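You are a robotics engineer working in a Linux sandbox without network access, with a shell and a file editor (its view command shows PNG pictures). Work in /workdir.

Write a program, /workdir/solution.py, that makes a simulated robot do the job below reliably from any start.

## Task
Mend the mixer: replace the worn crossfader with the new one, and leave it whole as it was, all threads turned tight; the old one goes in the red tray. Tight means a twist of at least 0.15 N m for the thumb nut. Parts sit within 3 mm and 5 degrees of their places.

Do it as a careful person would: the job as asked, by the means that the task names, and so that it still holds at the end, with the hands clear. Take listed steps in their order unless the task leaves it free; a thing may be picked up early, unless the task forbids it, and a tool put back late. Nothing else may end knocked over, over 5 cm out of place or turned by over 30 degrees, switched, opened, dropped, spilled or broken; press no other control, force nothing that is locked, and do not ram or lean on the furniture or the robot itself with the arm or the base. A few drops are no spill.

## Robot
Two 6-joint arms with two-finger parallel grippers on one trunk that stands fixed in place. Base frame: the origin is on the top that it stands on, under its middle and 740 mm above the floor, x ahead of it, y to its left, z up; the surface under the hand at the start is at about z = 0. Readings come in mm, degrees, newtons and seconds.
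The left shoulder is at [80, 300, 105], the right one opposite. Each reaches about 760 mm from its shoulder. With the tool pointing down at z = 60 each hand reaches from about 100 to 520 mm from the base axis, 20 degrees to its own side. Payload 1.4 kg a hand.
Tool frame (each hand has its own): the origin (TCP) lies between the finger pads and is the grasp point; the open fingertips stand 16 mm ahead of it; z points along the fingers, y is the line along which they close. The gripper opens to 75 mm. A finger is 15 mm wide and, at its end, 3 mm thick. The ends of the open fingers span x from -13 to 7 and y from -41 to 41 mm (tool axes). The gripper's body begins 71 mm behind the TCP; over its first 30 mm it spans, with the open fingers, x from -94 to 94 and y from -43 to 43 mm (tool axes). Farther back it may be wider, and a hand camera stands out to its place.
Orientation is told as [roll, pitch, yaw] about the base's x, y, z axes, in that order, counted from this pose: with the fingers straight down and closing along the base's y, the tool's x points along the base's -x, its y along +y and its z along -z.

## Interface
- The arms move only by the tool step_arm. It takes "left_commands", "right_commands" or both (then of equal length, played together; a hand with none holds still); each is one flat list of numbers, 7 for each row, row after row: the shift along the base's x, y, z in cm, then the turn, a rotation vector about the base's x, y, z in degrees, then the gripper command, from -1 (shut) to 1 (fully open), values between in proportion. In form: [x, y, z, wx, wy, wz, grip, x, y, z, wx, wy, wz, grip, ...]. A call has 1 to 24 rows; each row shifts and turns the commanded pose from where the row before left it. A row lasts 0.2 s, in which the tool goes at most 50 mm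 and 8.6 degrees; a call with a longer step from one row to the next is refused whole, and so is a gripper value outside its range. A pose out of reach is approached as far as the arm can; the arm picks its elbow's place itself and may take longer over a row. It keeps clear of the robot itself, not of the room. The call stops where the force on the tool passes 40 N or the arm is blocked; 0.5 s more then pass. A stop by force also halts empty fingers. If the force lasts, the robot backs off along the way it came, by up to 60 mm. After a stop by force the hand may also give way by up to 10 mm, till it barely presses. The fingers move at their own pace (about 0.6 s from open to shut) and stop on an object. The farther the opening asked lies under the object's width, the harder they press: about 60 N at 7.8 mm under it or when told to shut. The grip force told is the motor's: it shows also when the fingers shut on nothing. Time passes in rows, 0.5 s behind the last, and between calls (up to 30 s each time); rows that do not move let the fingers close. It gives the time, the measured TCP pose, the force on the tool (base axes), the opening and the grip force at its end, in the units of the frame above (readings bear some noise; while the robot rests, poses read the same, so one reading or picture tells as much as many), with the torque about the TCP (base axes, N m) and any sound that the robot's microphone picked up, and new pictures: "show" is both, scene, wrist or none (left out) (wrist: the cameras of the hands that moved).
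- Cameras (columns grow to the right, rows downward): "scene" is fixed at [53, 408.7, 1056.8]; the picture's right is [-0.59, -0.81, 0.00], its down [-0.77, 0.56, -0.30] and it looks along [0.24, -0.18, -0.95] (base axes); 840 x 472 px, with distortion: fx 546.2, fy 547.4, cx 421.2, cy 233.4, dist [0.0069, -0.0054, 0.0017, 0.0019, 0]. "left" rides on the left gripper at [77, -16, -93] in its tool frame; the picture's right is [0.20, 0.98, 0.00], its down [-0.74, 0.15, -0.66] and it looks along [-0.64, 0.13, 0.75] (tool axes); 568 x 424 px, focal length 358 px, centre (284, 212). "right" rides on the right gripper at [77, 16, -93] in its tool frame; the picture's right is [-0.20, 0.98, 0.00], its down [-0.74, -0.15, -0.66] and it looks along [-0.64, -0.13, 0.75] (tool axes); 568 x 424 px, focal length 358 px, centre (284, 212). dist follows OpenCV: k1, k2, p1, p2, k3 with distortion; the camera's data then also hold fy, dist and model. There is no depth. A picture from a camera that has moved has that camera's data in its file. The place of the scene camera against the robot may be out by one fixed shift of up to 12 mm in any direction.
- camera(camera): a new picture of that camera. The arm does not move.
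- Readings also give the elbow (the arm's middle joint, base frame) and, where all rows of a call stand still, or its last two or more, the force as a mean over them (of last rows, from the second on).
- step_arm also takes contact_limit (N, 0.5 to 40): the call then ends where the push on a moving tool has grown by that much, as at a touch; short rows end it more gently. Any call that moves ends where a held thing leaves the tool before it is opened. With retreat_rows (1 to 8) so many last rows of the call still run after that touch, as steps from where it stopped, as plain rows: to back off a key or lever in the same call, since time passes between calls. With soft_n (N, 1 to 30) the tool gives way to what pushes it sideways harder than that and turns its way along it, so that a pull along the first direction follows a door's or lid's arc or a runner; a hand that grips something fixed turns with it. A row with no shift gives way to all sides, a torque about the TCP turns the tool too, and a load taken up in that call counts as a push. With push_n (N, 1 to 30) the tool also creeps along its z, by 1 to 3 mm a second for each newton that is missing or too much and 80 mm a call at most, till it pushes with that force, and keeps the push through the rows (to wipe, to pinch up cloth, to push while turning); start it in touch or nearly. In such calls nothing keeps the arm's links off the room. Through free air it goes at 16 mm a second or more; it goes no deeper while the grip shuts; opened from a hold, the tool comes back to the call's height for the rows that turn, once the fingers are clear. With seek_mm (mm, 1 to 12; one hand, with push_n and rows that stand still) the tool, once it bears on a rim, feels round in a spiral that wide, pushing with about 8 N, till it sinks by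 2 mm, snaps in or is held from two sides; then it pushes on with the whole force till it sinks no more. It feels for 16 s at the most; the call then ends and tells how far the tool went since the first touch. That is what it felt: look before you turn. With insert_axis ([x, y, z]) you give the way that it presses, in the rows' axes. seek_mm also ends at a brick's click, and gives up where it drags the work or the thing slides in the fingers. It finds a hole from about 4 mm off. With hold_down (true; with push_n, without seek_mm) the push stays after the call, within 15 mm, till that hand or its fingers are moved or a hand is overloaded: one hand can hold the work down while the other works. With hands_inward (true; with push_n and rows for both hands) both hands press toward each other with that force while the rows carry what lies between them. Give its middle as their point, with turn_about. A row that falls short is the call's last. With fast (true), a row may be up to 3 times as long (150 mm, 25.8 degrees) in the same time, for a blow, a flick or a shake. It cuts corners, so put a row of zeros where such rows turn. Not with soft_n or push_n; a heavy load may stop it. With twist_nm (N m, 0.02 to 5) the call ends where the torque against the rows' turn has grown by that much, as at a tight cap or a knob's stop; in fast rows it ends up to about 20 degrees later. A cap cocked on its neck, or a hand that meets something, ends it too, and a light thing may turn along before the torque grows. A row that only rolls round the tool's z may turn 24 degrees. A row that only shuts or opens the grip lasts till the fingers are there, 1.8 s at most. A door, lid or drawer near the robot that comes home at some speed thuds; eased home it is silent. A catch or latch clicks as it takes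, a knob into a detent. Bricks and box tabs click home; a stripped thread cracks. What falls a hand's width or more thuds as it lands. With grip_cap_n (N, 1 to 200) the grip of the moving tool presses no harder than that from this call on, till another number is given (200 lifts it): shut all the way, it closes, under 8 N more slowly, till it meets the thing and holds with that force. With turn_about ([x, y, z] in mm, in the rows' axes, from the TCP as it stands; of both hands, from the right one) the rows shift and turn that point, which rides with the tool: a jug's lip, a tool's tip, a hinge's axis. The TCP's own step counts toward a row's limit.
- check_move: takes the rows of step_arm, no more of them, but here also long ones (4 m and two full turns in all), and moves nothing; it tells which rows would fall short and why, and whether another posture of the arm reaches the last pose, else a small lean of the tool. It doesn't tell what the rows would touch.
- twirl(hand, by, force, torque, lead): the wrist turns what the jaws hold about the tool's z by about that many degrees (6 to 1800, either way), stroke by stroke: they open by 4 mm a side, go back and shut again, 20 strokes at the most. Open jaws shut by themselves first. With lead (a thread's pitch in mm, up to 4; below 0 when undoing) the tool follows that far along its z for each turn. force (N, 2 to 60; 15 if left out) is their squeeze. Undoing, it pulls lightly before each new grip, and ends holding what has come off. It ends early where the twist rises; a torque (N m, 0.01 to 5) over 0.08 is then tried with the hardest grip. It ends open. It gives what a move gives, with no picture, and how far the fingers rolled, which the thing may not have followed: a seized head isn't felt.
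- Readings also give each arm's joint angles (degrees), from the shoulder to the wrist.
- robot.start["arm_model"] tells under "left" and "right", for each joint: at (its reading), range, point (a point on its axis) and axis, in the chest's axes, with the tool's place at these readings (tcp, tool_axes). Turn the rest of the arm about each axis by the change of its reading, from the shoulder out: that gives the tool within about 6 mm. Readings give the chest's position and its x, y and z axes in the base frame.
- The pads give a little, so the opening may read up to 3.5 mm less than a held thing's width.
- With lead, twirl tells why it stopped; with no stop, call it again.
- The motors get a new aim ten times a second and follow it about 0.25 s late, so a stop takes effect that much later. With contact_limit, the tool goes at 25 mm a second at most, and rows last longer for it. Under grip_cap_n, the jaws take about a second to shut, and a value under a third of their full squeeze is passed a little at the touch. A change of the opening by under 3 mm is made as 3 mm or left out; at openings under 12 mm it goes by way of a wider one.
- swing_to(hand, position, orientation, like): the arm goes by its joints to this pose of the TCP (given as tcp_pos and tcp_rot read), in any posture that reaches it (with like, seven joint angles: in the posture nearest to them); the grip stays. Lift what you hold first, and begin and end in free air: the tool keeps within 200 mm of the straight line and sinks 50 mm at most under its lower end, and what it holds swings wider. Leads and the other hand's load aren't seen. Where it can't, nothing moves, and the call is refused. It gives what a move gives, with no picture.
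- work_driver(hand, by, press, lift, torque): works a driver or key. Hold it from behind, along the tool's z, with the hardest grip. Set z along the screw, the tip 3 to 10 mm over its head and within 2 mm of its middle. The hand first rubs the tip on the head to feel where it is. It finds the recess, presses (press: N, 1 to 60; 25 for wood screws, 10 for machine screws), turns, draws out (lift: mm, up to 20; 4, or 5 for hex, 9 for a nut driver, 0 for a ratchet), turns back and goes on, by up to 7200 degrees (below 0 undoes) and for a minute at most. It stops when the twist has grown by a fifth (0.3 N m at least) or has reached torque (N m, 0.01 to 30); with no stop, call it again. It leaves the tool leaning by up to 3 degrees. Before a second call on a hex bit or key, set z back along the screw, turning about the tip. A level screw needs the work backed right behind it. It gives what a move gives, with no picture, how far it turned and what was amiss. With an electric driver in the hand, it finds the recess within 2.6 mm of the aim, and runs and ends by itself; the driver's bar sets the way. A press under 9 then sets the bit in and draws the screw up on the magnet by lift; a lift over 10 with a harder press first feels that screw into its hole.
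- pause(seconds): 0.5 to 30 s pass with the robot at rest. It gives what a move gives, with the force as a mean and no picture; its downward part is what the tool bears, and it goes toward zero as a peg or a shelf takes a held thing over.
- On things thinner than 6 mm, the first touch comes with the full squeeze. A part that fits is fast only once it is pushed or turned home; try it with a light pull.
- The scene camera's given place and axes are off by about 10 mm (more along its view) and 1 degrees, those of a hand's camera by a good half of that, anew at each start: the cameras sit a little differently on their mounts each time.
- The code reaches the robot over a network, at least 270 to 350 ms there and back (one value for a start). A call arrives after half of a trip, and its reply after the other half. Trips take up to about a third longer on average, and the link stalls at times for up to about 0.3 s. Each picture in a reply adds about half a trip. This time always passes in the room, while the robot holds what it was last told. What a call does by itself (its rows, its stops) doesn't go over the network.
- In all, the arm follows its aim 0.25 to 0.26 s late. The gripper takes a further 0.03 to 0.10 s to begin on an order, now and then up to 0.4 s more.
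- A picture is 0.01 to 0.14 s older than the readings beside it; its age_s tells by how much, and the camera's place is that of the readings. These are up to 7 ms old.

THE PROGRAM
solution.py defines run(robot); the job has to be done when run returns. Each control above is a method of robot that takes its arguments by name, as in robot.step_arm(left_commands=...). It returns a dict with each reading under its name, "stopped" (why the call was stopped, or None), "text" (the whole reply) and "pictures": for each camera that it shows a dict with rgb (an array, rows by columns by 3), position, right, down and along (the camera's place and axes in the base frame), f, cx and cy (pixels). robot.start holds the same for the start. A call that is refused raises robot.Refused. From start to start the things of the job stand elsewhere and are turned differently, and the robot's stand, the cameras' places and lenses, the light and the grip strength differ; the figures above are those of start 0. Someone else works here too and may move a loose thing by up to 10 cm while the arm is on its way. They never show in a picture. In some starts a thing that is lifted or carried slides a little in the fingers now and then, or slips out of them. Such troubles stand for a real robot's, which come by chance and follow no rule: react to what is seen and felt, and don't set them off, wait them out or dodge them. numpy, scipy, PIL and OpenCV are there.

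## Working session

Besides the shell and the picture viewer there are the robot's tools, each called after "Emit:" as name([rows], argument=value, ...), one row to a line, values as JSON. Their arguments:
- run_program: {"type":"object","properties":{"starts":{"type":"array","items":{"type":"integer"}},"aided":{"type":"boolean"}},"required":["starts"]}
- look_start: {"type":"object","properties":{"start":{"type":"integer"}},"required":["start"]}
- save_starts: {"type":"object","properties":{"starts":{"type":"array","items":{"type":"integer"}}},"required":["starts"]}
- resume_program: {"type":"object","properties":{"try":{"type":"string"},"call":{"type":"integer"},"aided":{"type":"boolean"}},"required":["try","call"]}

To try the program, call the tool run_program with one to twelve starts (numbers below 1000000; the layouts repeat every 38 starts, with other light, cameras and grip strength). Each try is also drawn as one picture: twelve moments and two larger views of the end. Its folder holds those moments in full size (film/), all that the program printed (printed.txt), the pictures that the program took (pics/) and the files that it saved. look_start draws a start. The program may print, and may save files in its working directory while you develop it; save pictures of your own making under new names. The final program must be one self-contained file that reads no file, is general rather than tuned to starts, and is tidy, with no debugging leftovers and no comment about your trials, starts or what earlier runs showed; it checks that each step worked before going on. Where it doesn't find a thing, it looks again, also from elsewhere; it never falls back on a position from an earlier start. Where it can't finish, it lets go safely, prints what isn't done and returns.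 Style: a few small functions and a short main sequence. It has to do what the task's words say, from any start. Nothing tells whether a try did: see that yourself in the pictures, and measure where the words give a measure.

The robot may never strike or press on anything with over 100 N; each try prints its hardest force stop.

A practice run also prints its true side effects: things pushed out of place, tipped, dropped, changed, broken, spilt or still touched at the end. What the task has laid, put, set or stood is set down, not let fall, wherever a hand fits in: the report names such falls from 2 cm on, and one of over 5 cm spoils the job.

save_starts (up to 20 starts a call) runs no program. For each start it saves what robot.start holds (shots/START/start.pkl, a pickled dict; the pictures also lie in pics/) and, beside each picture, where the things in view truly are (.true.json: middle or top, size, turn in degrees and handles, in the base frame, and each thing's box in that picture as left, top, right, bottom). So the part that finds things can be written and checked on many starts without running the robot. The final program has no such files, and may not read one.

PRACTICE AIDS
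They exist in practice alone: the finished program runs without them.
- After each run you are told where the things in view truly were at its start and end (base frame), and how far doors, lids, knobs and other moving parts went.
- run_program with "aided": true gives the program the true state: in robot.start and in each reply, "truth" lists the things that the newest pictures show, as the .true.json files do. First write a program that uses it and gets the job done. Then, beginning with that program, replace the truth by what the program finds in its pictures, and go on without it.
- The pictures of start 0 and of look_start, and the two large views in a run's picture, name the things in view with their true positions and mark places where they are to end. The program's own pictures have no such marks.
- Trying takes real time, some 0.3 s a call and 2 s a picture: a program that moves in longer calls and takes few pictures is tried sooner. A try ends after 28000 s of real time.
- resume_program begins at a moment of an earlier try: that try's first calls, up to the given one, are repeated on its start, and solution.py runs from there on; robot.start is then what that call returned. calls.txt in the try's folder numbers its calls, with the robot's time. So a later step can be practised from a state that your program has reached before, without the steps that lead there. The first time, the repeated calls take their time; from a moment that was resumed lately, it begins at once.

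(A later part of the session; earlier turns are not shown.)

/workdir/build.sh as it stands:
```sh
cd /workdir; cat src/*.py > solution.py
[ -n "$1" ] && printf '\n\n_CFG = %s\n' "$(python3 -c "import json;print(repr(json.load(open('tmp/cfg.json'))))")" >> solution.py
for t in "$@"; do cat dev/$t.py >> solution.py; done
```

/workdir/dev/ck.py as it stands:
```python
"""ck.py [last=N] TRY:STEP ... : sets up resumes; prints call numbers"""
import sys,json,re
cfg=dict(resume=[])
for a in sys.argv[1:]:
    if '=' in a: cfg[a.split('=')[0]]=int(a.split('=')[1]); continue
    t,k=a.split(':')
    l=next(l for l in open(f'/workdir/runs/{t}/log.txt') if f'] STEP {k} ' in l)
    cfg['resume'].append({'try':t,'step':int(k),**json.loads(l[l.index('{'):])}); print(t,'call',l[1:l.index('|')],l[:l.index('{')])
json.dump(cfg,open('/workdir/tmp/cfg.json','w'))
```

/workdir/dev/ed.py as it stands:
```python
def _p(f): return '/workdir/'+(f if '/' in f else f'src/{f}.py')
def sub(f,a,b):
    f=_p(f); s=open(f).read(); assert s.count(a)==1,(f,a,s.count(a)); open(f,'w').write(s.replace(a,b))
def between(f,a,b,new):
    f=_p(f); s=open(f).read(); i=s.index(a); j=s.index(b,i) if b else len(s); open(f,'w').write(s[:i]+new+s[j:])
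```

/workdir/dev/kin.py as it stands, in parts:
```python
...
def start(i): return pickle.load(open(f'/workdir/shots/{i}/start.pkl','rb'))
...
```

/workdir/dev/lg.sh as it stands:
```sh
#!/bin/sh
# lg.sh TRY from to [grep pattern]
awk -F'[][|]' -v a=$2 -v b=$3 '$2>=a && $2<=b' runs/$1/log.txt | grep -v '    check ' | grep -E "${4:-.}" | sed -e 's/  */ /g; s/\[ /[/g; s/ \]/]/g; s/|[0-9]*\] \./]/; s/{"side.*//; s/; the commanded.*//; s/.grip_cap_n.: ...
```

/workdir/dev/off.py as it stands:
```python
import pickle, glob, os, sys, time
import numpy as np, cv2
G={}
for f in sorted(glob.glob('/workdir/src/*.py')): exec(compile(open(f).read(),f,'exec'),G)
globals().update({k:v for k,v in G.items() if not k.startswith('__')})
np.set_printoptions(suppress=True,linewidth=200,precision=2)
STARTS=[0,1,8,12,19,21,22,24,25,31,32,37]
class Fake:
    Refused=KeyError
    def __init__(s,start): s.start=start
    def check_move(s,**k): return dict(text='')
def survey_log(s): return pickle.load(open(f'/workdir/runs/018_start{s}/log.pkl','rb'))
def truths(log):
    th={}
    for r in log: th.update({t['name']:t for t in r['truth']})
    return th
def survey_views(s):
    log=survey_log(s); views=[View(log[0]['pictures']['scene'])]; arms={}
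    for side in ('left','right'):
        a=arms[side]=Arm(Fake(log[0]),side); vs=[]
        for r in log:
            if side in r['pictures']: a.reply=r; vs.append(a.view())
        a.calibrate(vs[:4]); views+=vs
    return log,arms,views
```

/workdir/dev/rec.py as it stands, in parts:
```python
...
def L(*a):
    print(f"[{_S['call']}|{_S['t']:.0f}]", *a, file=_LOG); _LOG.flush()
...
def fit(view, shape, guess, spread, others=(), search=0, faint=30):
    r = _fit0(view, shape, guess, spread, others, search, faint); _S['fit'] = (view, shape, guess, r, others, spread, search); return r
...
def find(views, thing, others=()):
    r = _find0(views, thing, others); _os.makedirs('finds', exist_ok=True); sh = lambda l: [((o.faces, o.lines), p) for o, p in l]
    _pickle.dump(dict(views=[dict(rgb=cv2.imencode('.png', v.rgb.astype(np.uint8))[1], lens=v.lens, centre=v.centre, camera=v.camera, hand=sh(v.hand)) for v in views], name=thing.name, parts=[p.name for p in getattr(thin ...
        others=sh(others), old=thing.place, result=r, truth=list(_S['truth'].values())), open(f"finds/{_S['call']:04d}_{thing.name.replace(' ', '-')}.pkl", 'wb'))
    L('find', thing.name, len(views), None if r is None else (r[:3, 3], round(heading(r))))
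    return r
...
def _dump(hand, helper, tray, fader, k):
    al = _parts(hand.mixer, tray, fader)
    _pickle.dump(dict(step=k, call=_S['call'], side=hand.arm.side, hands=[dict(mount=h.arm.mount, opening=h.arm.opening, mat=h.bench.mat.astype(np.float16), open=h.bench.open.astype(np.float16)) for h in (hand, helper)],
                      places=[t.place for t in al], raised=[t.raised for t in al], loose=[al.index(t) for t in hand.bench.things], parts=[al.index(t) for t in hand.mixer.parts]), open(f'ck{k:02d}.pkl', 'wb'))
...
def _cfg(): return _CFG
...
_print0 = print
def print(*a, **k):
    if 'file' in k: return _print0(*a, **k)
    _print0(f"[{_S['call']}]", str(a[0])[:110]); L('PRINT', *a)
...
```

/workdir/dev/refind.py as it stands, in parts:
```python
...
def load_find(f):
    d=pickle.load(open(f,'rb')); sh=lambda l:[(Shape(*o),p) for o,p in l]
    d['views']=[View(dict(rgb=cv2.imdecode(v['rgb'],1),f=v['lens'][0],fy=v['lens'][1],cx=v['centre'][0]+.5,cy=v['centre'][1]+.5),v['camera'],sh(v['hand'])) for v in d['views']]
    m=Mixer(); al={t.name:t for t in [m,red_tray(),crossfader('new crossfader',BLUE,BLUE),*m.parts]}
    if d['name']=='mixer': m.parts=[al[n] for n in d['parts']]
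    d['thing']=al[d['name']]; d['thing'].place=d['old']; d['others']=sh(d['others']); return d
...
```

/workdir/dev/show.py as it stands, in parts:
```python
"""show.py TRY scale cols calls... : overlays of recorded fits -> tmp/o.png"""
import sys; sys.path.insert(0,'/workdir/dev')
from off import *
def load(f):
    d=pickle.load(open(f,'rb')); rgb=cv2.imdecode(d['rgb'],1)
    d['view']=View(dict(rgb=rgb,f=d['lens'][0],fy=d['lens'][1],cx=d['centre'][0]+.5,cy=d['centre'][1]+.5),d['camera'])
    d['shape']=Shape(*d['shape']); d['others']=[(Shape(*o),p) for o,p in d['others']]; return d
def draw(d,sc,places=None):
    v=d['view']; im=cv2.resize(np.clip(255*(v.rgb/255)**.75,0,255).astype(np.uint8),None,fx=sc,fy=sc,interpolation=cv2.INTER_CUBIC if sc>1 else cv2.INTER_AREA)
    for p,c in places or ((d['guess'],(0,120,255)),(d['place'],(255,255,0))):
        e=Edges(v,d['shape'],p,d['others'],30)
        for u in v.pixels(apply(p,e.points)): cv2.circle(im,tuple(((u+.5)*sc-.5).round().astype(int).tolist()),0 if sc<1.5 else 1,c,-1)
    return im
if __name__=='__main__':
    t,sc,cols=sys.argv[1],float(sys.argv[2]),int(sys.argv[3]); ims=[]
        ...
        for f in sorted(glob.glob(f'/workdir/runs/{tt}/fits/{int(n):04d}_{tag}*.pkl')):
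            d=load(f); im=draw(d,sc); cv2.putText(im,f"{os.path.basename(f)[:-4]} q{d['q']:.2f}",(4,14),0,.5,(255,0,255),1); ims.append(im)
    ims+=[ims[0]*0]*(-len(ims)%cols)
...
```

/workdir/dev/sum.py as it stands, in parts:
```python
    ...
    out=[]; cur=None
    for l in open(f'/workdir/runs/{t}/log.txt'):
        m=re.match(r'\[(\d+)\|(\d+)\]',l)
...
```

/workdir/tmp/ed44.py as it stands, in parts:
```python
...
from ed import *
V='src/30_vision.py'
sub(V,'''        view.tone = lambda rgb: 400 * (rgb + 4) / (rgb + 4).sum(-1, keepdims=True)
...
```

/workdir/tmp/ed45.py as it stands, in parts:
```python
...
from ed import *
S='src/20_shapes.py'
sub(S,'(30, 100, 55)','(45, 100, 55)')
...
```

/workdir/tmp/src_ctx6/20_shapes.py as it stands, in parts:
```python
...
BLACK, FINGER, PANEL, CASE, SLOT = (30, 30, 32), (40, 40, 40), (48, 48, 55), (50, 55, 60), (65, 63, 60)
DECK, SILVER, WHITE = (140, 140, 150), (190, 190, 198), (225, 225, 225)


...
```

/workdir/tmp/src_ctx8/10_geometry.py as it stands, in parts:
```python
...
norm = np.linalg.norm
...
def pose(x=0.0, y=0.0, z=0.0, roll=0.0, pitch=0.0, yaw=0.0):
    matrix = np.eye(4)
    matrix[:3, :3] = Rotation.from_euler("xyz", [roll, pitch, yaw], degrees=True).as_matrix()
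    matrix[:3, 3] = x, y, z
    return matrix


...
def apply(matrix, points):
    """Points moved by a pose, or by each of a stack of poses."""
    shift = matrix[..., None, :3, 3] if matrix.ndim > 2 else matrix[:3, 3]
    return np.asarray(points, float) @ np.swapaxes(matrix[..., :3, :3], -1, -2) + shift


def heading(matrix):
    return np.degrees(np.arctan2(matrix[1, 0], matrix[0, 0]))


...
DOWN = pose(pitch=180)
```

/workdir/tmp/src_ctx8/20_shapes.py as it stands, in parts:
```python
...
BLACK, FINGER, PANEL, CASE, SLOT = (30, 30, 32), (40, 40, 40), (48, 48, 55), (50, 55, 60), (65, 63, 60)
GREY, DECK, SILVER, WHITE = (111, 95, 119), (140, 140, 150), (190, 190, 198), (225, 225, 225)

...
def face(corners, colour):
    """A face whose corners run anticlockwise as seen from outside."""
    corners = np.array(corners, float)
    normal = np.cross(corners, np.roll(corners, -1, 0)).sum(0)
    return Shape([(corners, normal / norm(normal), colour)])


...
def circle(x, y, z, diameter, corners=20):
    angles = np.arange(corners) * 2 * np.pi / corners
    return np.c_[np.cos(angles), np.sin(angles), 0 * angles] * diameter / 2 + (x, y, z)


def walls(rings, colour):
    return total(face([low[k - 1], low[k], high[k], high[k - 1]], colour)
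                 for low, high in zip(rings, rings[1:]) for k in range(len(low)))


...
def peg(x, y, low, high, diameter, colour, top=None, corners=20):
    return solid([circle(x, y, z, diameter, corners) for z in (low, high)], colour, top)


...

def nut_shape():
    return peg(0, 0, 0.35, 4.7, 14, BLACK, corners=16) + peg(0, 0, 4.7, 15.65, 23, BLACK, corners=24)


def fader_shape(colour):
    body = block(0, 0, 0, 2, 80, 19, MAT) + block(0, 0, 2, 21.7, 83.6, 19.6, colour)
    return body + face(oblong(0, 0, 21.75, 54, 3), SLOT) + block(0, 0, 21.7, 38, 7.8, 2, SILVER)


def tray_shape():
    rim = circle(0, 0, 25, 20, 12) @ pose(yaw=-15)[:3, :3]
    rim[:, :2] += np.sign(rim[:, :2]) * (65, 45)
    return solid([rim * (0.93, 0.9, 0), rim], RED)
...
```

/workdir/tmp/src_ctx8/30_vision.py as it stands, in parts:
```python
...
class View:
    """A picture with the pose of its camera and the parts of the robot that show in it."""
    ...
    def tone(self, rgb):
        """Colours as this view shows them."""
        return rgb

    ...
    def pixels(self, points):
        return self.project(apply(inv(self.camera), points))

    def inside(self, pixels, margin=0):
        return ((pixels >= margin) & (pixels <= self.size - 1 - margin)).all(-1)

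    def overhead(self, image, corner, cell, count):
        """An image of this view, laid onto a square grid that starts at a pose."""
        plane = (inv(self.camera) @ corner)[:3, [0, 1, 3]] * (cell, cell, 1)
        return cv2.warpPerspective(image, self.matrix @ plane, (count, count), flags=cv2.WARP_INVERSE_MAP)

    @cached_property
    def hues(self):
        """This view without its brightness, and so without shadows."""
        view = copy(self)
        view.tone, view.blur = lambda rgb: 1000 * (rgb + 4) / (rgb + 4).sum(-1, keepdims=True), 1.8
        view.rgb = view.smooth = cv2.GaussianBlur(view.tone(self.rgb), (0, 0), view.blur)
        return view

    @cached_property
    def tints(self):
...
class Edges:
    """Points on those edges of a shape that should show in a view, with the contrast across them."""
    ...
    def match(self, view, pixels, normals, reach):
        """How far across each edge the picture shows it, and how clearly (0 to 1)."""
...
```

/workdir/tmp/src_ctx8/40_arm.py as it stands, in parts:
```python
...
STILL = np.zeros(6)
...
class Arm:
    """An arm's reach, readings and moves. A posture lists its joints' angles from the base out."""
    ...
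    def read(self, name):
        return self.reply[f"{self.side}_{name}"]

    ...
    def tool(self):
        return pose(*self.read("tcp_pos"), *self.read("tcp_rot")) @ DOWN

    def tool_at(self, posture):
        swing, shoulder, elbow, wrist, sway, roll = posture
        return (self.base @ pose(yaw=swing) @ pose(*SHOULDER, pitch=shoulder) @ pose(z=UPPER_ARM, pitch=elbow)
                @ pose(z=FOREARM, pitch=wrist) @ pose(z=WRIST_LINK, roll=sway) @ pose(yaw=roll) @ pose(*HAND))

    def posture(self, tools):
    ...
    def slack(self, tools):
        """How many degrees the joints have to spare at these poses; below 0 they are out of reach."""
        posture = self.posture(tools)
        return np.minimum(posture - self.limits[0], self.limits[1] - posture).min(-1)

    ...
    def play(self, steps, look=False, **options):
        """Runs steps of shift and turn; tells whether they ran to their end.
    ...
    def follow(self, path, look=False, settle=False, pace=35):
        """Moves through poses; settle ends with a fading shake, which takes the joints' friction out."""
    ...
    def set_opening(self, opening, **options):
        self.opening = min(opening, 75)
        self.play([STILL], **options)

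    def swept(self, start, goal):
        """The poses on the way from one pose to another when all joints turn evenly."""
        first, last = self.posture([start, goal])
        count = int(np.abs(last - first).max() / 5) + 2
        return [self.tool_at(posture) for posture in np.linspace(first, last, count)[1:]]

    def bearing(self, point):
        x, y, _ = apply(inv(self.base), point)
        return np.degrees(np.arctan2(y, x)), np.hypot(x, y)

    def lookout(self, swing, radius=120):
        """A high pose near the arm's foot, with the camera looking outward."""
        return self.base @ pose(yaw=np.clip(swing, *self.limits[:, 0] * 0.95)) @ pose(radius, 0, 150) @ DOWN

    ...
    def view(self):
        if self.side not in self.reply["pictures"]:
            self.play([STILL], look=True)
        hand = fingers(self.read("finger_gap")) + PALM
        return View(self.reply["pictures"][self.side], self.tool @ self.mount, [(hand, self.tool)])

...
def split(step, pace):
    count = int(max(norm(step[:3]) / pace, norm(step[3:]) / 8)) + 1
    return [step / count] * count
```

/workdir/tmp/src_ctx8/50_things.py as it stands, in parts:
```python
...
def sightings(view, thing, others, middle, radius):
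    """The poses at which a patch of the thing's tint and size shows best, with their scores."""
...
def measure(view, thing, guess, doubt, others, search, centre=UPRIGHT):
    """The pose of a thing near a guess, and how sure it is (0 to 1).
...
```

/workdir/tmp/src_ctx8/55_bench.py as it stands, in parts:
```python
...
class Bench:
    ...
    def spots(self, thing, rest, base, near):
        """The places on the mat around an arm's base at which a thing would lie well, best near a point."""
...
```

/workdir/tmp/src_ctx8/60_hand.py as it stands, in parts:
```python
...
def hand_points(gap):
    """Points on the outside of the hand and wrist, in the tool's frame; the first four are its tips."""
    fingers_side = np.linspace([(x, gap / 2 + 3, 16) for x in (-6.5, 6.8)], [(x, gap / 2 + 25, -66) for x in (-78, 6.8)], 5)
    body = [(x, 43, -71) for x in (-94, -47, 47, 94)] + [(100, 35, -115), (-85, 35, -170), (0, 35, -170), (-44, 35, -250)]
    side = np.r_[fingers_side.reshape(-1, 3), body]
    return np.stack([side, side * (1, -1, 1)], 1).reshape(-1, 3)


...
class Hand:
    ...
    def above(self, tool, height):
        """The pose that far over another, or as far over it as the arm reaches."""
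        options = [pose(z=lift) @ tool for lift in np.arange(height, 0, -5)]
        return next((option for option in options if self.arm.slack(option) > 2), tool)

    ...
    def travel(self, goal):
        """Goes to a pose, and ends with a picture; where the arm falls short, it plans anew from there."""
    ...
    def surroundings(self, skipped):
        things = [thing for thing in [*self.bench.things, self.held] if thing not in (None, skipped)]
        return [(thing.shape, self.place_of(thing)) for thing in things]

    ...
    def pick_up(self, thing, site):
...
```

View /workdir/tmp/o.png

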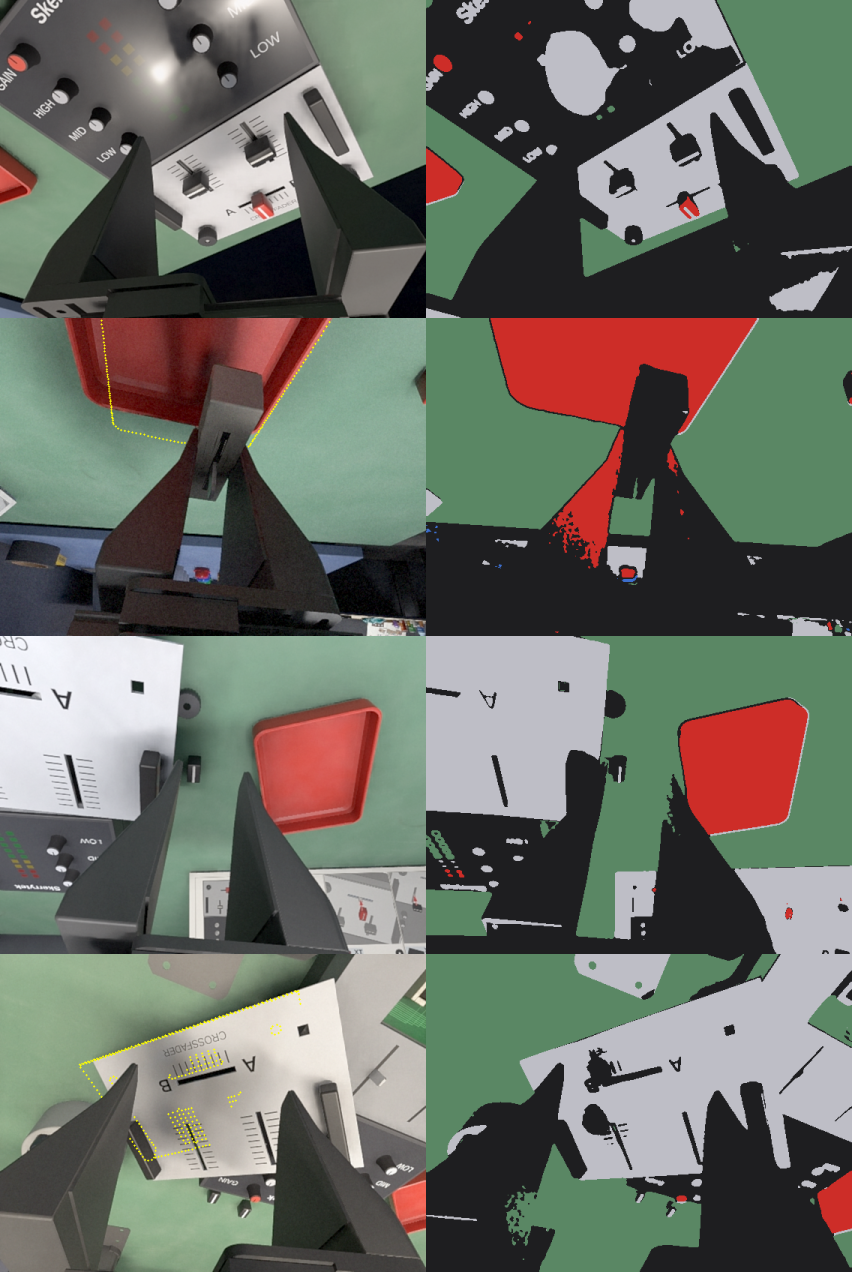

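```bash
cd /workdir; cat > dev/drop.py <<'E'

def attempt(hands, step, *a):
    h = hands[0]; arm = h.arm; m = h.mixer; c = _cfg()
    for part, tilt, (sw, r) in zip(m.nuts + m.caps, c['tilts'], c['spots']):
        if tilt is None: continue
        h.pick_up(part, h.spots(part))
        back = np.degrees(np.arcsin(164 / r)); rw = np.sqrt(r * r - 164 ** 2)
        def at(z, side): 
            p = arm.posture(arm.base @ pose(yaw=sw + side * back) @ pose(rw, 0, z - 164) @ DOWN @ pose(44)); return p
        opts = []
        for side in (1,):
            for sway in (tilt, -tilt):
                for roll in (90, -90):
                    p = at(c.get('z', 90), side); p[4:] = sway, roll; t = arm.tool_at(p)
                    opts.append((abs(arm.bearing(t[:3, 3])[0] - sw) + 50 * (t[2, 0] < 0), p, side))
        _, p, side = min(opts, key=lambda o: o[0])
        high = at(300, side); high[4:] = p[4:]
        h.travel(arm.lookout(sw + side * back, 220))
        arm.follow(arm.swept(arm.tool, arm.tool_at(high)) + arm.swept(arm.tool_at(high), arm.tool_at(p)))
        part.place = pose(*arm.tool[:2, 3])
        arm.set_opening(60); arm.play([STILL] * 3)
        h.bench.things.append(part); h.held = None; arm.opening = 75
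        arm.follow(arm.swept(arm.tool, arm.tool_at(high)) + arm.swept(arm.tool_at(high), arm.lookout(sw, max(r - 110, 120))), look=True, settle=True)
        seen = [t for t in _S['now'] if ('nut' in t['name'] or 'cap' in t['name']) and all(norm(np.array(t['centre'][:2]) - o.place[:2, 3]) > 30 for o in h.bench.things if o is not part)]
        _print0(part.name, tilt, part.place[:2, 3].round(), [(t['name'], t['centre'], t['yaw']) for t in seen])
        find([arm.view()], part, h.surroundings(part))
        if seen:
            part.place = pose(*seen[0]['centre'][:2]); sw, r = arm.bearing(part.place[:3, 3]); arm.opening = 42
            if r < 430:
                arm.follow(arm.swept(arm.tool, arm.base @ pose(yaw=sw) @ pose(r, 0, 82) @ DOWN), look=True, settle=True)
                find([arm.view()], part, h.surroundings(part))
                arm.follow([h.above(arm.tool, 70)])
    _dump(*_S['state'], 10); L('STEP', 10, 'dropped', '', _json.dumps(dict(side=arm.side, tcp=list(arm.read('tcp_pos')))))
    raise KeyError
E
python3 - <<'E'
import json
c=json.load(open('/workdir/tmp/cfg.json')); c['tilts']=[85,70,85,60,85]; c['spots']=[(60,290),(40,340),(75,300),(50,400),(50,230)]; c['z']=150
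json.dump(c,open('/workdir/tmp/cfg.json','w'))
import sys; sys.path.insert(0,'dev')
from off import *
st=pickle.load(open('shots/5/start.pkl','rb')); arm=Arm(Fake(st),'left')
for tilt,(sw,r) in zip(c['tilts'],c['spots']):
    back = np.degrees(np.arcsin(164 / r)); rw = np.sqrt(r * r - 164 ** 2)
    for z in (150,300):
      for sway in (tilt,-tilt):
        for roll in (90,-90):
            p=arm.posture(arm.base @ pose(yaw=sw + back) @ pose(rw, 0, z - 164) @ DOWN @ pose(44)); p[4:]=sway,roll; t=arm.tool_at(p)
            if abs(arm.bearing(t[:3,3])[0]-sw)<15 and t[2,0]>0: print(p.round(),t[:3,3].round(),arm.slack(t).round(),apply(t,hand_points(40))[:,2].min().round())
E
python3 - <<'E'
import json,glob
for s in (5,16,3,9,11,15):
    d=json.load(open(glob.glob(f'/workdir/shots/{s}/pics/*scene*.true.json')[0])); d=d if isinstance(d,list) else d.get('things',d)
    print(s,[(t['name'][:7],t['centre'][:2]) for t in d if 'centre' in t and t['centre'][1]>380])
E
```

```text
[ 94.   3. 122.  55.  85. -90.] [208. 552. 180.] 3.0 92.0
[ 94.  -7.  95.  92.  85. -90.] [208. 552. 330.] 3.0 242.0
[ 69.  14. 108.  57.  70. -90.] [325. 517. 135.] 18.0 71.0
[ 69.   6.  83.  92.  70. -90.] [325. 517. 285.] 10.0 221.0
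[108.   5. 119.  55.  85. -90.] [141. 591. 180.] 3.0 92.0
[108.  -5.  93.  92.  85. -90.] [141. 591. 330.] 3.0 242.0
[ 74.  27.  90.  63.  60. -90.] [317. 607. 106.] 28.0 60.0
[ 74.  21.  64.  95.  60. -90.] [317. 607. 256.] 6.0 210.0
[ 95. -16. 138.  58.  85. -90.] [211. 477. 180.] 3.0 92.0
[ 95. -24. 108.  97.  85. -90.] [211. 477. 330.] 3.0 242.0
5 []
16 []
3 [('red tra', [374.0, 460.0])]
9 []
11 [('red tra', [526.0, 382.0])]
15 []
```

```bash
cd /workdir; python3 dev/ck.py 033_start5:6 033_start16:6 033_start9:6 033_start15:6
python3 - <<'E'
import json
c=json.load(open('/workdir/tmp/cfg.json')); c['tilts']=[85,75,85,75,85]; c['spots']=[(65,290),(45,340),(78,330),(55,390),(60,240)]; c['z']=112
json.dump(c,open('/workdir/tmp/cfg.json','w'))
E
sh build.sh rec drop
```

```text
033_start5 call 273 [273|918] STEP 6 lift_off face plate 
033_start16 call 255 [255|836] STEP 6 lift_off face plate 
033_start9 call 290 [290|949] STEP 6 lift_off face plate 
033_start15 call 269 [269|882] STEP 6 lift_off face plate 
```

Emit:
resume_program(try="033_start5", call=273, aided=true)

```text
start 5: the program ran to its end; ended at 1091 s after 55 calls; force stops 0; side effects: scratch nut0 on the floor; picture: runs/035_start5/film.png
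truly, at the start (base frame, mm): scratch mixer middle [310.0, 202.0, 38.0], turned -144.0 degrees; face plate middle [265.0, 263.0, 69.0], turned -144.0 degrees; new crossfader middle [150.0, 78.0, 10.0], turned -45.0 degrees; thumb nut middle [306.0, 351.0, 69.0], turned -144.0 degrees; black fader cap middle [316.0, 254.0, 72.0], turned -144.0 degrees; thumb nut middle [169.0, 251.0, 69.0], turned -144.0 degrees; black fader cap middle [258.0, 212.0, 72.0], turned -144.0 degrees; red fader cap middle [246.0, 289.0, 72.0], turned -144.0 degrees; worn crossfader middle [246.0, 289.0, 54.0], turned -144.0 degrees; scrap tray top [549.0, 308.0, 4.0], turned -140.0 degrees; cable tie tub middle [460.0, -346.0, 56.0], turned -135.0 degrees; jack packet middle [368.0, -424.0, 20.0], turned -128.0 degrees; red tray middle [549.0, 308.0, 13.0], turned -140.0 degrees; contact cleaner tin middle [283.0, -509.0, 70.0], turned -135.0 degrees; leaflet middle [835.0, 298.0, 133.0], turned -125.0 degrees
truly, at the end (base frame, mm): scratch mixer middle [310.0, 202.0, 38.0], turned -144.0 degrees; face plate middle [265.0, 263.0, 69.0], turned -144.0 degrees; new crossfader middle [170.0, -34.0, 19.0], turned 0.0 degrees; black fader cap middle [262.0, 431.0, 9.0], turned -60.0 degrees; thumb nut middle [425.0, 11.0, 8.0], turned 162.0 degrees; black fader cap middle [265.0, -68.0, 9.0], turned -77.0 degrees; red fader cap middle [343.0, -31.0, 9.0], turned -60.0 degrees; worn crossfader middle [246.0, 288.0, 54.0], turned -144.0 degrees; scrap tray top [549.0, 308.0, 4.0], turned -140.0 degrees; contact cleaner tin middle [283.0, -509.0, 70.0], turned -135.0 degrees; jack packet middle [368.0, -424.0, 20.0], turned -128.0 degrees; cable tie tub middle [460.0, -346.0, 56.0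], turned -135.0 degrees; red tray middle [549.0, 308.0, 13.0], turned -140.0 degrees
left nut 85 [187. 565.] [('thumb nut', [-245.0, 484.0, -732.0], 137.0)]
last):
  File "solution.py", line 1679, in run
    try: _run0(_Proxy(robot))
         ~~~~~^^^^^^^^^^^^^^^
  File "solution.py", line 1562, in run
    while steps and attempt(hands, *steps[0]):
                    ~~~~~~~^^^^^^^^^^^^^^^^^^
  File "solution.py", line 1688, in attempt
    h.pick_up(part, h.spots(part))
    ~~~~~~~~~^^^^^^^^^^^^^^^^^^^^^
  File "solution.py", line 1167, in pick_up
    self.close_in(thing, grip.pose, 8 if thing.small else 25)
    ~~~~~~~~~~~~~^^^^^^^^^^^^^^^^^^^^^^^^^^^^^^^^^^^^^^^^^^^^
  File "solution.py", line 1146, in close_in
    raise Trouble(f"the fingers do not get around the {thing.name}")
<run_path>.Trouble: the fingers do not get around the right nut
```

```bash
cd /workdir; W=170 sh dev/lg.sh 035_start5 308 330 | tail -28
```

```text
[308] l 3 d [-0.2 0.7 0.1] [0.3 0.1 -0.3] -> [-242.3 492.4 81.9] [0. 0. 148.1] gap 41.5 F [-0.6 -0.2 0.3] Tz -0.01 PIC 
[308|1030] find left nut 1 None
[309] l 1 d [0. 0. 0.] [0. 0. 0.] -> [-242.3 492.4 81.8] [0. 0. 148.1] gap 41.5 F [-0.2 -0.3 0.4] Tz -0.01 
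[311|1032] plan right nut w23.4 lean0 to [100. 20. 0.] roll 105->-6
[313] l 24 d [406.7 11.4 67.2] [-0.4 0.3 -85.4] -> [162.4 501.7 147.9] [0. 0.2 62.9] gap 41.5 F [-0.8 -0.6 -0.4] Tz -0.03 
[314] l 24 d [76.7 -371.6 3.] [-0.3 -0.4 -116.8] -> [238.9 133.9 151.1] [-0.2 -0.6 -53.7] gap 41.5 F [-1.1 0.7 -1.5] Tz 0.03 
[315] l 24 d [178.4 -127.8 -65.4] [6.4 -3.3 -94.8] -> [419.2 3.7 87.8] [-1.4 1.2 -149.] gap 41.5 F [-4.9 5.6 -2.7] Tz -0.02 
[316] l 9 d [2.8 -1.3 1.] [-1.5 0. -0.5] -> [420.8 2.1 86.6] [-0.5 0.4 -149.7] gap 41.5 F [1.3 -1.8 0.8] Tz -0.02 PIC 
[316|1065] find right nut 1 (array([425.6, 2.2, 4.7]), 60)
[316|1065] locate right nut at [425.6 2.2 4.7] up [-0. -0. 1.] hd 60 truth [([425.0, 11.0, 8.0], 162.0)]
[317] l 13 d [5. -0.1 -41.8] [-0.6 0.1 0.] -> [426. 2.3 45.8] [0.2 0.1 -149.6] gap 41.5 F [0.3 -0.7 -0.1] Tz -0.01 
[318] l 1 d [0. 0. -5.] [0. 0. 0.] -> [426.7 1.4 43.4] [0.4 0.1 -149.6] gap 41.5 F [0.4 0.2 0.6] Tz 0.0 
[319] l 1 d [0. 0. -5.] [0.2 0.1 0.] -> [425.5 3. 35.7] [-0.1 0. -149.6] gap 41.5 F [0.5 -0.9 0.5] Tz 0.02 
[320] l 1 d [0. 0. -5.] [-0.2 -0.2 0.] -> [425.4 2.9 30.8] [0. 0. -149.6] gap 41.5 F [1.5 -2. 0.4] Tz 0.02 
[321] l 1 d [0. 0. -5.] [-0.1 -0.2 0.] -> [424.9 3.8 24.] [0. 0.1 -149.6] gap 41.5 F [-0.4 0.8 -0.4] Tz 0.0 
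[322] l 1 d [0. 0. -5.] [-0.1 0. 0.] -> [425.4 3.1 23.5] [0.2 0.2 -149.6] gap 41.5 F [3. -4.3 2.4] Tz 0.02 
[323] l 1 d [0. 0. -5.] [-0.1 0. 0.] -> [425.3 3.1 23.1] [0.7 0.2 -149.5] gap 41.5 F [2.4 -3.9 3.1] Tz -0.02 
[324] l 1 d [0. 0. -5.] [0.3 0.3 -0.1] -> [425. 2.6 22.5] [0.7 0.3 -149.6] gap 41.5 F [1.3 -1.3 5.3] Tz -0.01 
[325] l 3 d [-1. 0.3 17.7] [-0.3 -0.4 0.1] -> [424.2 2.7 27.8] [0.5 0.3 -149.7] gap 41.5 F [-1.2 0.7 0.1] Tz 0.01 
[325|1081] feel_level right nut level 6.2
[326] l 11 d [1.8 -0. 8.4] [0.3 0.5 0.] -> [427.1 2.6 38.3] [0.4 0.2 -149.6] gap 41.5 F [-1.9 0.5 -0.8] Tz 0.0 PIC 
[326|1084] track right nut True q=0.25 moved [3.2 0.5 -0. -0. 0. -0.] miss [2.2 0.5 -32.1]
[327] l 11 d [2.2 0.5 -10.2] [0.2 0.4 -0.1] -> [429.5 4.7 26.3] [-0.4 -0.2 -149.6] gap 41.5 F [0.2 -1.1 -0.4] Tz -0.01 PIC 
[327|1087] track right nut True q=0.30 moved [-3.9 -0.2 0. -0. -0. -0.] miss [-4.1 -1.7 -20.1]
[328] l 11 d [-4.1 -1.8 1.9] [-0.2 -0.4 -0.1] -> [426.4 1.4 30.] [0.4 0. -149.7] gap 41.5 F [3.1 -2.9 0.6] Tz 0.0 PIC 
[328|1091] track right nut True q=0.35 moved [-2.3 0. 0. 0. -0. -0.] miss [-3.4 1.6 -23.8]
[328|1091] CRASH Traceback (most recent call last):
[328|1091] END cpu 42
```

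```bash
cd /workdir; cat > dev/crop.py <<'E'
"""crop.py TRY gamma calls... : zoomed crops round the fitted thing (raw | overlay) -> tmp/o.png"""
import sys; sys.path.insert(0,'/workdir/dev')
from show import *
t,g=sys.argv[1],float(sys.argv[2]); ims=[]
for c in sys.argv[3:]:
    tt,c=c.split(':') if ':' in c else (t,c)
    for f in sorted(glob.glob(f'/workdir/runs/{tt}/fits/{int(c):04d}_*.pkl')):
        d=load(f); v=d['view']; u=v.pixels(apply(d['place'],(0,0,8))).round().astype(int); R=70
        pad=lambda im,s:cv2.copyMakeBorder(im,R*s,R*s,R*s,R*s,0)[u[1]*s:(u[1]+2*R)*s,u[0]*s:(u[0]+2*R)*s]
        raw=cv2.resize(pad(np.clip(255*(v.rgb/255)**g,0,255).astype(np.uint8),1),None,fx=2,fy=2,interpolation=cv2.INTER_CUBIC)
        im=np.vstack([raw,pad(draw(d,2),2)]); cv2.putText(im,f"{os.path.basename(f)[:-4]} q{d['q']:.2f}",(4,14),0,.5,(255,0,255),1); ims.append(im)
cv2.imwrite('/workdir/tmp/o.png',np.hstack(ims)[...,::-1])
E
python3 dev/crop.py 035_start5 .5 326 327 328
```

```text
(no output)
```

View /workdir/tmp/o.png

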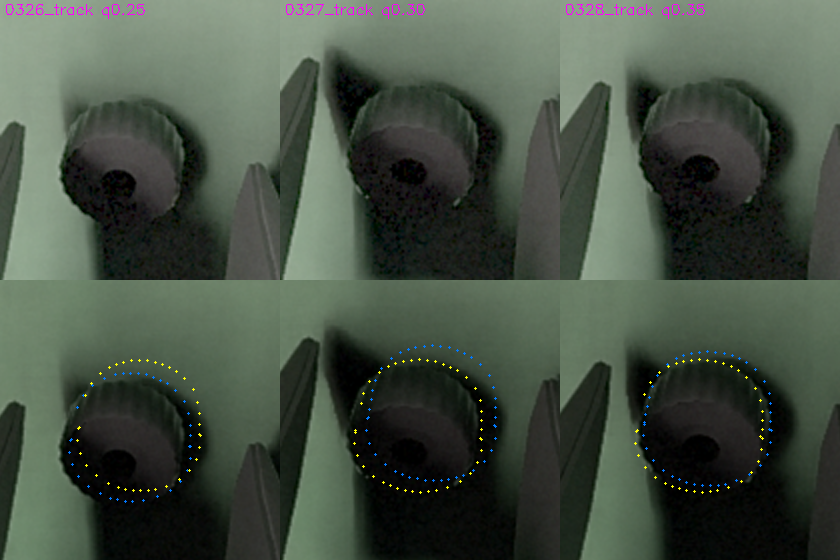

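```bash
cd /workdir; cat > tmp/n1.py <<'E'
import sys; sys.path.insert(0,'/workdir/dev')
from show import *
from copy import copy
import re
def logview(v,k=70,o=3,blur=1.0):
    w=copy(v); w.tone=lambda rgb:k*np.log(np.asarray(rgb)+o); w.blur=blur
    w.rgb=w.tone(cv2.GaussianBlur(v.rgb,(0,0),blur)).astype(np.float32); w.smooth=w.rgb; return w
TOP=(52,48,52)
def model(hole=6.4):
    s=peg(0,0,0.35,4.7,14,BLACK,corners=16)+peg(0,0,4.7,15.65,23,(28,34,30),TOP,corners=24)
    return s+face(circle(0,0,15.7,hole,12),(8,8,8))+face(circle(0,0,0.3,hole,12)[::-1],(8,8,8))
def corpus():
    out=[]
    for t in sorted(glob.glob('/workdir/runs/03[3-9]_*')):
        for l in open(t+'/log.txt'):
            m=re.match(r'\[(\d+)\|\d+\] track (left|right) nut',l)
            if m:
                f=f'{t}/fits/{int(m[1]):04d}_track.pkl'
                out.append(f)
    return out
if __name__=='__main__':
    rows=[]; M=model()
    for f in corpus():
        d=pickle.load(open(f,'rb'))
        if len(d['shape'][0])>60: continue
        d=load(f); v=d['view']; sp=np.r_[d['spread'][0],d['spread'][0],.1,.1,.1,d['spread'][3]]
        p,q=fit(logview(v),M,d['guess'],sp,d['others'],d['search'])
        rows.append((norm((p-d['place'])[:3,3]),f,p,q,d['q']))
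    e=np.array([r[0] for r in rows]); print(len(rows),np.percentile(e,[50,75,90,97]),'q',np.percentile([r[3] for r in rows],[0,3,10,50]),'old',np.percentile([r[4] for r in rows],[0,3,10,50]))
    ims=[]
    for e,f,p,q,q0 in sorted(rows,key=lambda r:-r[0])[:18]:
        d=load(f); v=d['view']; im=cv2.resize(np.clip(255*(v.rgb/255)**.5,0,255).astype(np.uint8),None,fx=1.5,fy=1.5,interpolation=cv2.INTER_CUBIC)
        for pl,c in ((d['place'],(0,120,255)),(p,(255,255,0))):
            for u in v.pixels(apply(pl,np.r_[circle(0,0,15.65,23,24),circle(0,0,15.7,6.4,8)])): cv2.circle(im,tuple(((u+.5)*1.5-.5).round().astype(int).tolist()),1,c,-1)
        u=(v.pixels(apply(p,(0,0,8)))*1.5).round().astype(int); R=90
        im=cv2.copyMakeBorder(im,R,R,R,R,0)[u[1]:u[1]+2*R,u[0]:u[0]+2*R].copy(); cv2.putText(im,f"{e:.1f} q{q:.2f} old{q0:.2f}",(4,14),0,.45,(255,0,255),1); ims.append(im)
    cv2.imwrite('/workdir/tmp/o.png',np.vstack([np.hstack(ims[i:i+6]) for i in range(0,18,6)])[...,::-1])
E
time python3 tmp/n1.py
```

```text
57 [0.82 1.12 1.58 2.27] q [0.38 0.39 0.43 0.54] old [0.25 0.32 0.4  0.49]
real	0m4.621s
user	0m4.272s
sys	0m0.318s
```

View /workdir/tmp/o.png

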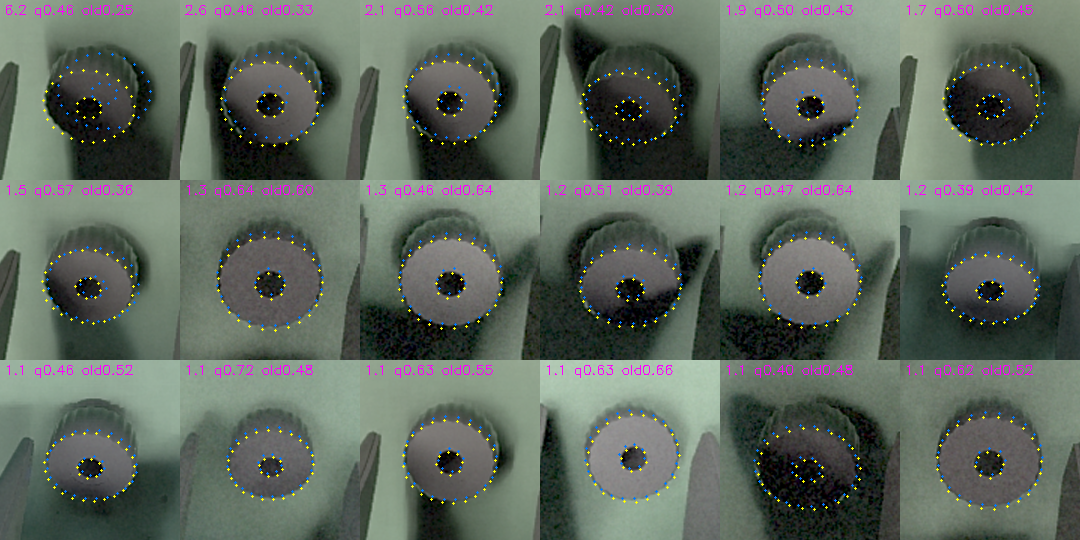

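```bash
cd /workdir; cat > tmp/n2.py <<'E'
import sys; sys.path.insert(0,'/workdir/dev'); sys.path.insert(0,'/workdir/tmp')
from n1 import *
kind,pat=sys.argv[1],sys.argv[2]; fs=[]
for t in sorted(glob.glob('/workdir/runs/033_*')):
    last=None
    for l in open(t+'/log.txt'):
        m=re.match(r'\[(\d+)\|\d+\] '+kind+' '+pat,l)
        if m: last=f'{t}/fits/{int(m[1]):04d}_{kind}.pkl'
    if last: fs.append(last)
ims=[]
for f in fs[:12]:
    d=load(f); v=d['view']; im=cv2.resize(np.clip(255*(v.rgb/255)**.45,0,255).astype(np.uint8),None,fx=1.5,fy=1.5,interpolation=cv2.INTER_CUBIC)
    e=Edges(v,d['shape'],d['place'],d['others'],100); P=apply(d['place'],e.points)
    for u in v.pixels(P): cv2.circle(im,tuple(((u+.5)*1.5-.5).round().astype(int).tolist()),0,(255,255,0),-1)
    c=np.mean([x[0].mean(0) for x in d['shape'].faces],0)
    u=(v.pixels(apply(d['place'],c))*1.5).round().astype(int); R=95
    im=cv2.copyMakeBorder(im,R,R,R,R,0)[u[1]:u[1]+2*R,u[0]:u[0]+2*R].copy(); cv2.putText(im,f"{f.split('/')[3][9:]} q{d['q']:.2f}",(4,14),0,.45,(255,0,255),1); ims.append(im)
ims+=[ims[0]*0]*(12-len(ims))
cv2.imwrite(sys.argv[3],np.vstack([np.hstack(ims[i:i+6]) for i in range(0,12,6)])[...,::-1])
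E
python3 tmp/n2.py inspect 'left nut' tmp/a.png; python3 tmp/n2.py inspect 'right cap' tmp/b.png; python3 -c "
import cv2,numpy as np; cv2.imwrite('tmp/o.png',np.vstack([cv2.imread('tmp/a.png'),cv2.imread('tmp/b.png')]))"
```

```text
(no output)
```

View /workdir/tmp/o.png

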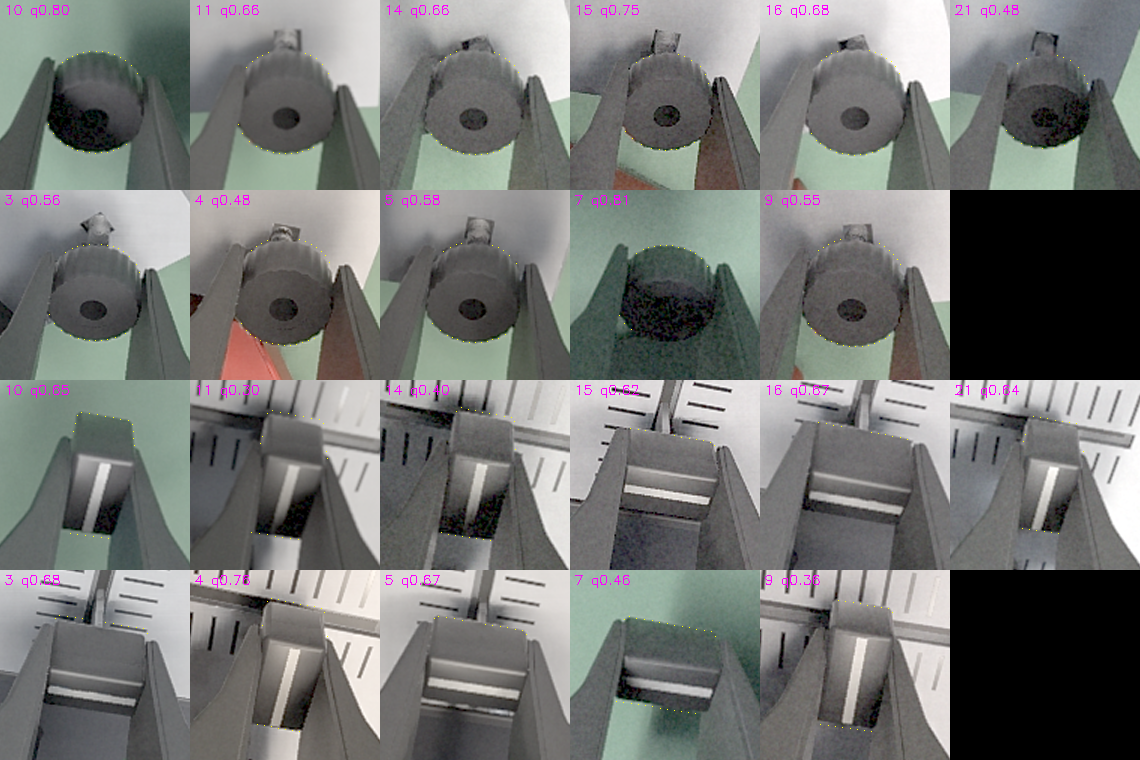

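```bash
cd /workdir; cat > tmp/ed53.py <<'E'
import sys; sys.path.insert(0,'/workdir/dev')
from ed import *
between('30_vision','    @cached_property\n    def hues','    @cached_property\n    def tints','''    def toned(self, tone, blur):
        view = copy(self)
        view.tone, view.blur = tone, blur
        view.rgb = view.smooth = cv2.GaussianBlur(tone(self.rgb), (0, 0), blur)
        return view

    @property
    def plain(self):
        return self

    @cached_property
    def hues(self):
        """This view without its brightness, and so without shadows."""
        return self.toned(lambda rgb: 1000 * (rgb + 4) / (rgb + 4).sum(-1, keepdims=True), 1.8)

    @cached_property
    def lifted(self):
        """This view with its dark parts brought out."""
        return self.toned(lambda rgb: 70 * np.log(rgb + 3), 1.0)

    @cached_property
    def coarse(self):
        """This view at a quarter of its size, in which a fit reaches farther."""
        (f, fy), (cx, cy) = self.lens / 4, (self.centre + 0.5) / 4
        rgb = cv2.resize(self.rgb, None, fx=0.25, fy=0.25, interpolation=cv2.INTER_AREA)
        return View(dict(rgb=rgb, f=f, fy=fy, cx=cx, cy=cy), self.camera, self.hand)

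''')
sub('20_shapes','''def nut_shape():
    return peg(0, 0, 0.35, 4.7, 14, BLACK, corners=16) + peg(0, 0, 4.7, 15.65, 23, BLACK, corners=24)
''','''def nut_shape():
    return peg(0, 0, 0.35, 4.7, 14, BLACK, corners=16) + peg(0, 0, 4.7, 15.65, 23, BLACK, corners=24)


def loose_nut_shape():
    """A nut off its stud: its hole shows, and its flats are lighter than its knurl."""
    shape = peg(0, 0, 0.3, 15.7, 6.4, HOLE, corners=12)
    for low, high, diameter in ((0.35, 4.7, 14), (4.7, 15.65, 23)):
        rings = [circle(0, 0, z, diameter, 24) for z in (low, high)]
        shape += walls(rings, KNURL) + face(rings[0][::-1], FLAT) + face(rings[1], FLAT)
    return shape
''')
sub('20_shapes','GREY, DECK, SILVER, WHITE = (111, 95, 119), (140, 140, 150), (190, 190, 198), (225, 225, 225)','''DECK, SILVER, WHITE = (140, 140, 150), (190, 190, 198), (225, 225, 225)
HOLE, KNURL, FLAT = (8, 8, 8), (28, 34, 30), (52, 48, 52)''')
E
python3 tmp/ed53.py; cat > tmp/p1.py <<'E'
import sys; sys.path.insert(0,'/workdir/dev')
from refind import *
def chain(view,thing,place,others,tilt=1.5,up=7):
    out=[]
    for image,search in ((view.coarse,12),(view.coarse,4),(view,24),(view,8)):
        place,score=measure(image,thing,place,(20,up,tilt,7),others,search); out.append(f"{place[:3,3].round()} {heading(place):.0f} t{np.degrees(np.arccos(place[2,2])):.0f} s{score:.2f}")
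    print('   ',' > '.join(out)); return score,place
for a in ['033_start25:19','033_start25:21','033_start25:23','033_start25:25','033_start7:288']:
    t,c=a.split(':'); d=load_find(glob.glob(f'/workdir/runs/{t}/finds/{int(c):04d}*')[0]); print(a,[(x['centre'],x['yaw']) for x in d['truth'] if x['name'].endswith(d['name'])])
    chain(d['views'][0],d['thing'],d['old'],d['others'])
E
sed -i 's/GREY/DECK/' src/50_things.py; python3 tmp/p1.py
```

```text
033_start25:19 [([328.0, -227.0, 38.0], 132.0)]
    [ 325. -231.   -1.] 134 t2 s0.60 > [ 325. -231.   -1.] 134 t3 s0.60 > [ 326. -232.   -2.] 134 t2 s0.54 > [ 326. -232.   -2.] 134 t2 s0.54
033_start25:21 [([328.0, -227.0, 38.0], 132.0)]
    [ 322. -228.   -3.] 134 t2 s0.52 > [ 323. -228.   -5.] 134 t2 s0.52 > [ 324. -228.   -6.] 134 t2 s0.52 > [ 324. -229.   -6.] 134 t2 s0.53
033_start25:23 [([328.0, -227.0, 38.0], 132.0)]
    [ 304. -247.    4.] 135 t1 s0.27 > [ 307. -245.    2.] 136 t1 s0.28 > [ 312. -241.   16.] 134 t3 s0.24 > [ 308. -244.   18.] 134 t6 s0.24
033_start25:25 [([328.0, -227.0, 38.0], 132.0)]
    [ 317. -225.   -4.] 135 t2 s0.52 > [ 318. -225.   -5.] 135 t2 s0.54 > [ 321. -225.   -7.] 135 t2 s0.48 > [ 321. -225.   -7.] 135 t2 s0.48
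033_start7:288 [([505.0, 391.0, 13.0], -150.0)]
    [501. 394.  -3.] 27 t1 s0.81 > [500. 393.  -3.] 28 t1 s0.84 > [501. 394.  -2.] 28 t1 s0.86 > [501. 394.  -2.] 28 t1 s0.85
```

```bash
cd /workdir; ls runs/033_start10/finds | tail -12 | tr '\n' ' '; ls runs/030_start32/finds | tail -12 | tr '\n' ' '; cat > tmp/p2.py <<'E'
import sys; sys.path.insert(0,'/workdir/dev')
from refind import *
def chain(view,thing,place,others,tilt=15,up=25):
    for image,search,least in ((view.coarse,12,.12),(view.coarse,4,.25),(view,12,.2),(view,4,.0)):
        place,score=measure(image,thing,place,(20,up,tilt,7),others,search)
        if score<least: return score*.1,place
    return score,place
ims=[]
for f in sorted(glob.glob('/workdir/runs/033_start10/finds/03[2-9]*plate*'))[:6]+sorted(glob.glob('/workdir/runs/030_start32/finds/03[2-9]*plate*'))[:6]:
    d=load_find(f); v=d['views'][0]; th=d['thing']; t0=time.time(); res=[]
    for level in (0,70):
        for s,p in sightings(v,th,[],np.r_[d['old'][:2,3],level],250):
            res.append((*chain(v,th,p,[]),level,s))
    res.sort(key=lambda r:-r[0]); print(f[14:-15],len(res),'%.1fs'%(time.time()-t0),' | '.join(f"{p[:3,3].round()} {heading(p):.0f} t{np.degrees(np.arccos(p[2,2])):.0f} s{s:.2f} L{l} b{b:.2f}" for s,p,l,b in res[:2]))
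    im=np.clip(255*(v.rgb/255)**.7,0,255).astype(np.uint8)
    if res:
        r=res[0][1]
        for u in v.pixels(apply(r,Edges(v,th.shape,r,v.hand,30).points)): cv2.circle(im,tuple(u.round().astype(int).tolist()),2,(255,0,255),-1)
    ims.append(cv2.resize(im,None,fx=.5,fy=.5,interpolation=cv2.INTER_AREA))
ims+=[ims[0]*0]*(-len(ims)%4)
cv2.imwrite('/workdir/tmp/o.png',np.vstack([np.hstack(ims[i:i+4]) for i in range(0,len(ims),4)])[...,::-1])
E
python3 tmp/p2.py
```

```text
0492_mixer.pkl 0495_mixer.pkl 0497_mixer.pkl 0499_mixer.pkl 0504_mixer.pkl 0507_mixer.pkl 0509_mixer.pkl 0511_mixer.pkl 0516_mixer.pkl 0519_mixer.pkl 0521_mixer.pkl 0523_mixer.pkl 0057_new-crossfader.pkl 0078_new-crossfader.pkl 0106_left-cap.pkl 0130_right-cap.pkl 0156_red-cap.pkl 0217_left-nut.pkl 0307_right-nut.pkl 0323_face-plate.pkl 0326_face-plate.pkl 0341_red-tray.pkl 0350_worn-crossfader.pkl 0358_new-crossfader.pkl 033_start10/finds/0322 12 2.0s [298. 201.  78.] -141 t5 s0.84 L70 b0.50 | [298. 201.  78.] -141 t5 s0.84 L0 b0.75
033_start10/finds/0325 14 2.3s [297. 200.  68.] -141 t5 s0.72 L70 b0.54 | [566. 197.  93.] 55 t36 s0.43 L70 b0.43
030_start32/finds/0323 12 1.4s [150. 150.  75.] 116 t3 s0.02 L70 b0.56 | [165. 120.  12.] 120 t20 s0.02 L0 b0.83
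030_start32/finds/0326 14 2.3s [164. 151.  41.] -144 t20 s0.30 L70 b0.76 | [110.  34.  -6.] -50 t18 s0.27 L0 b0.87
```

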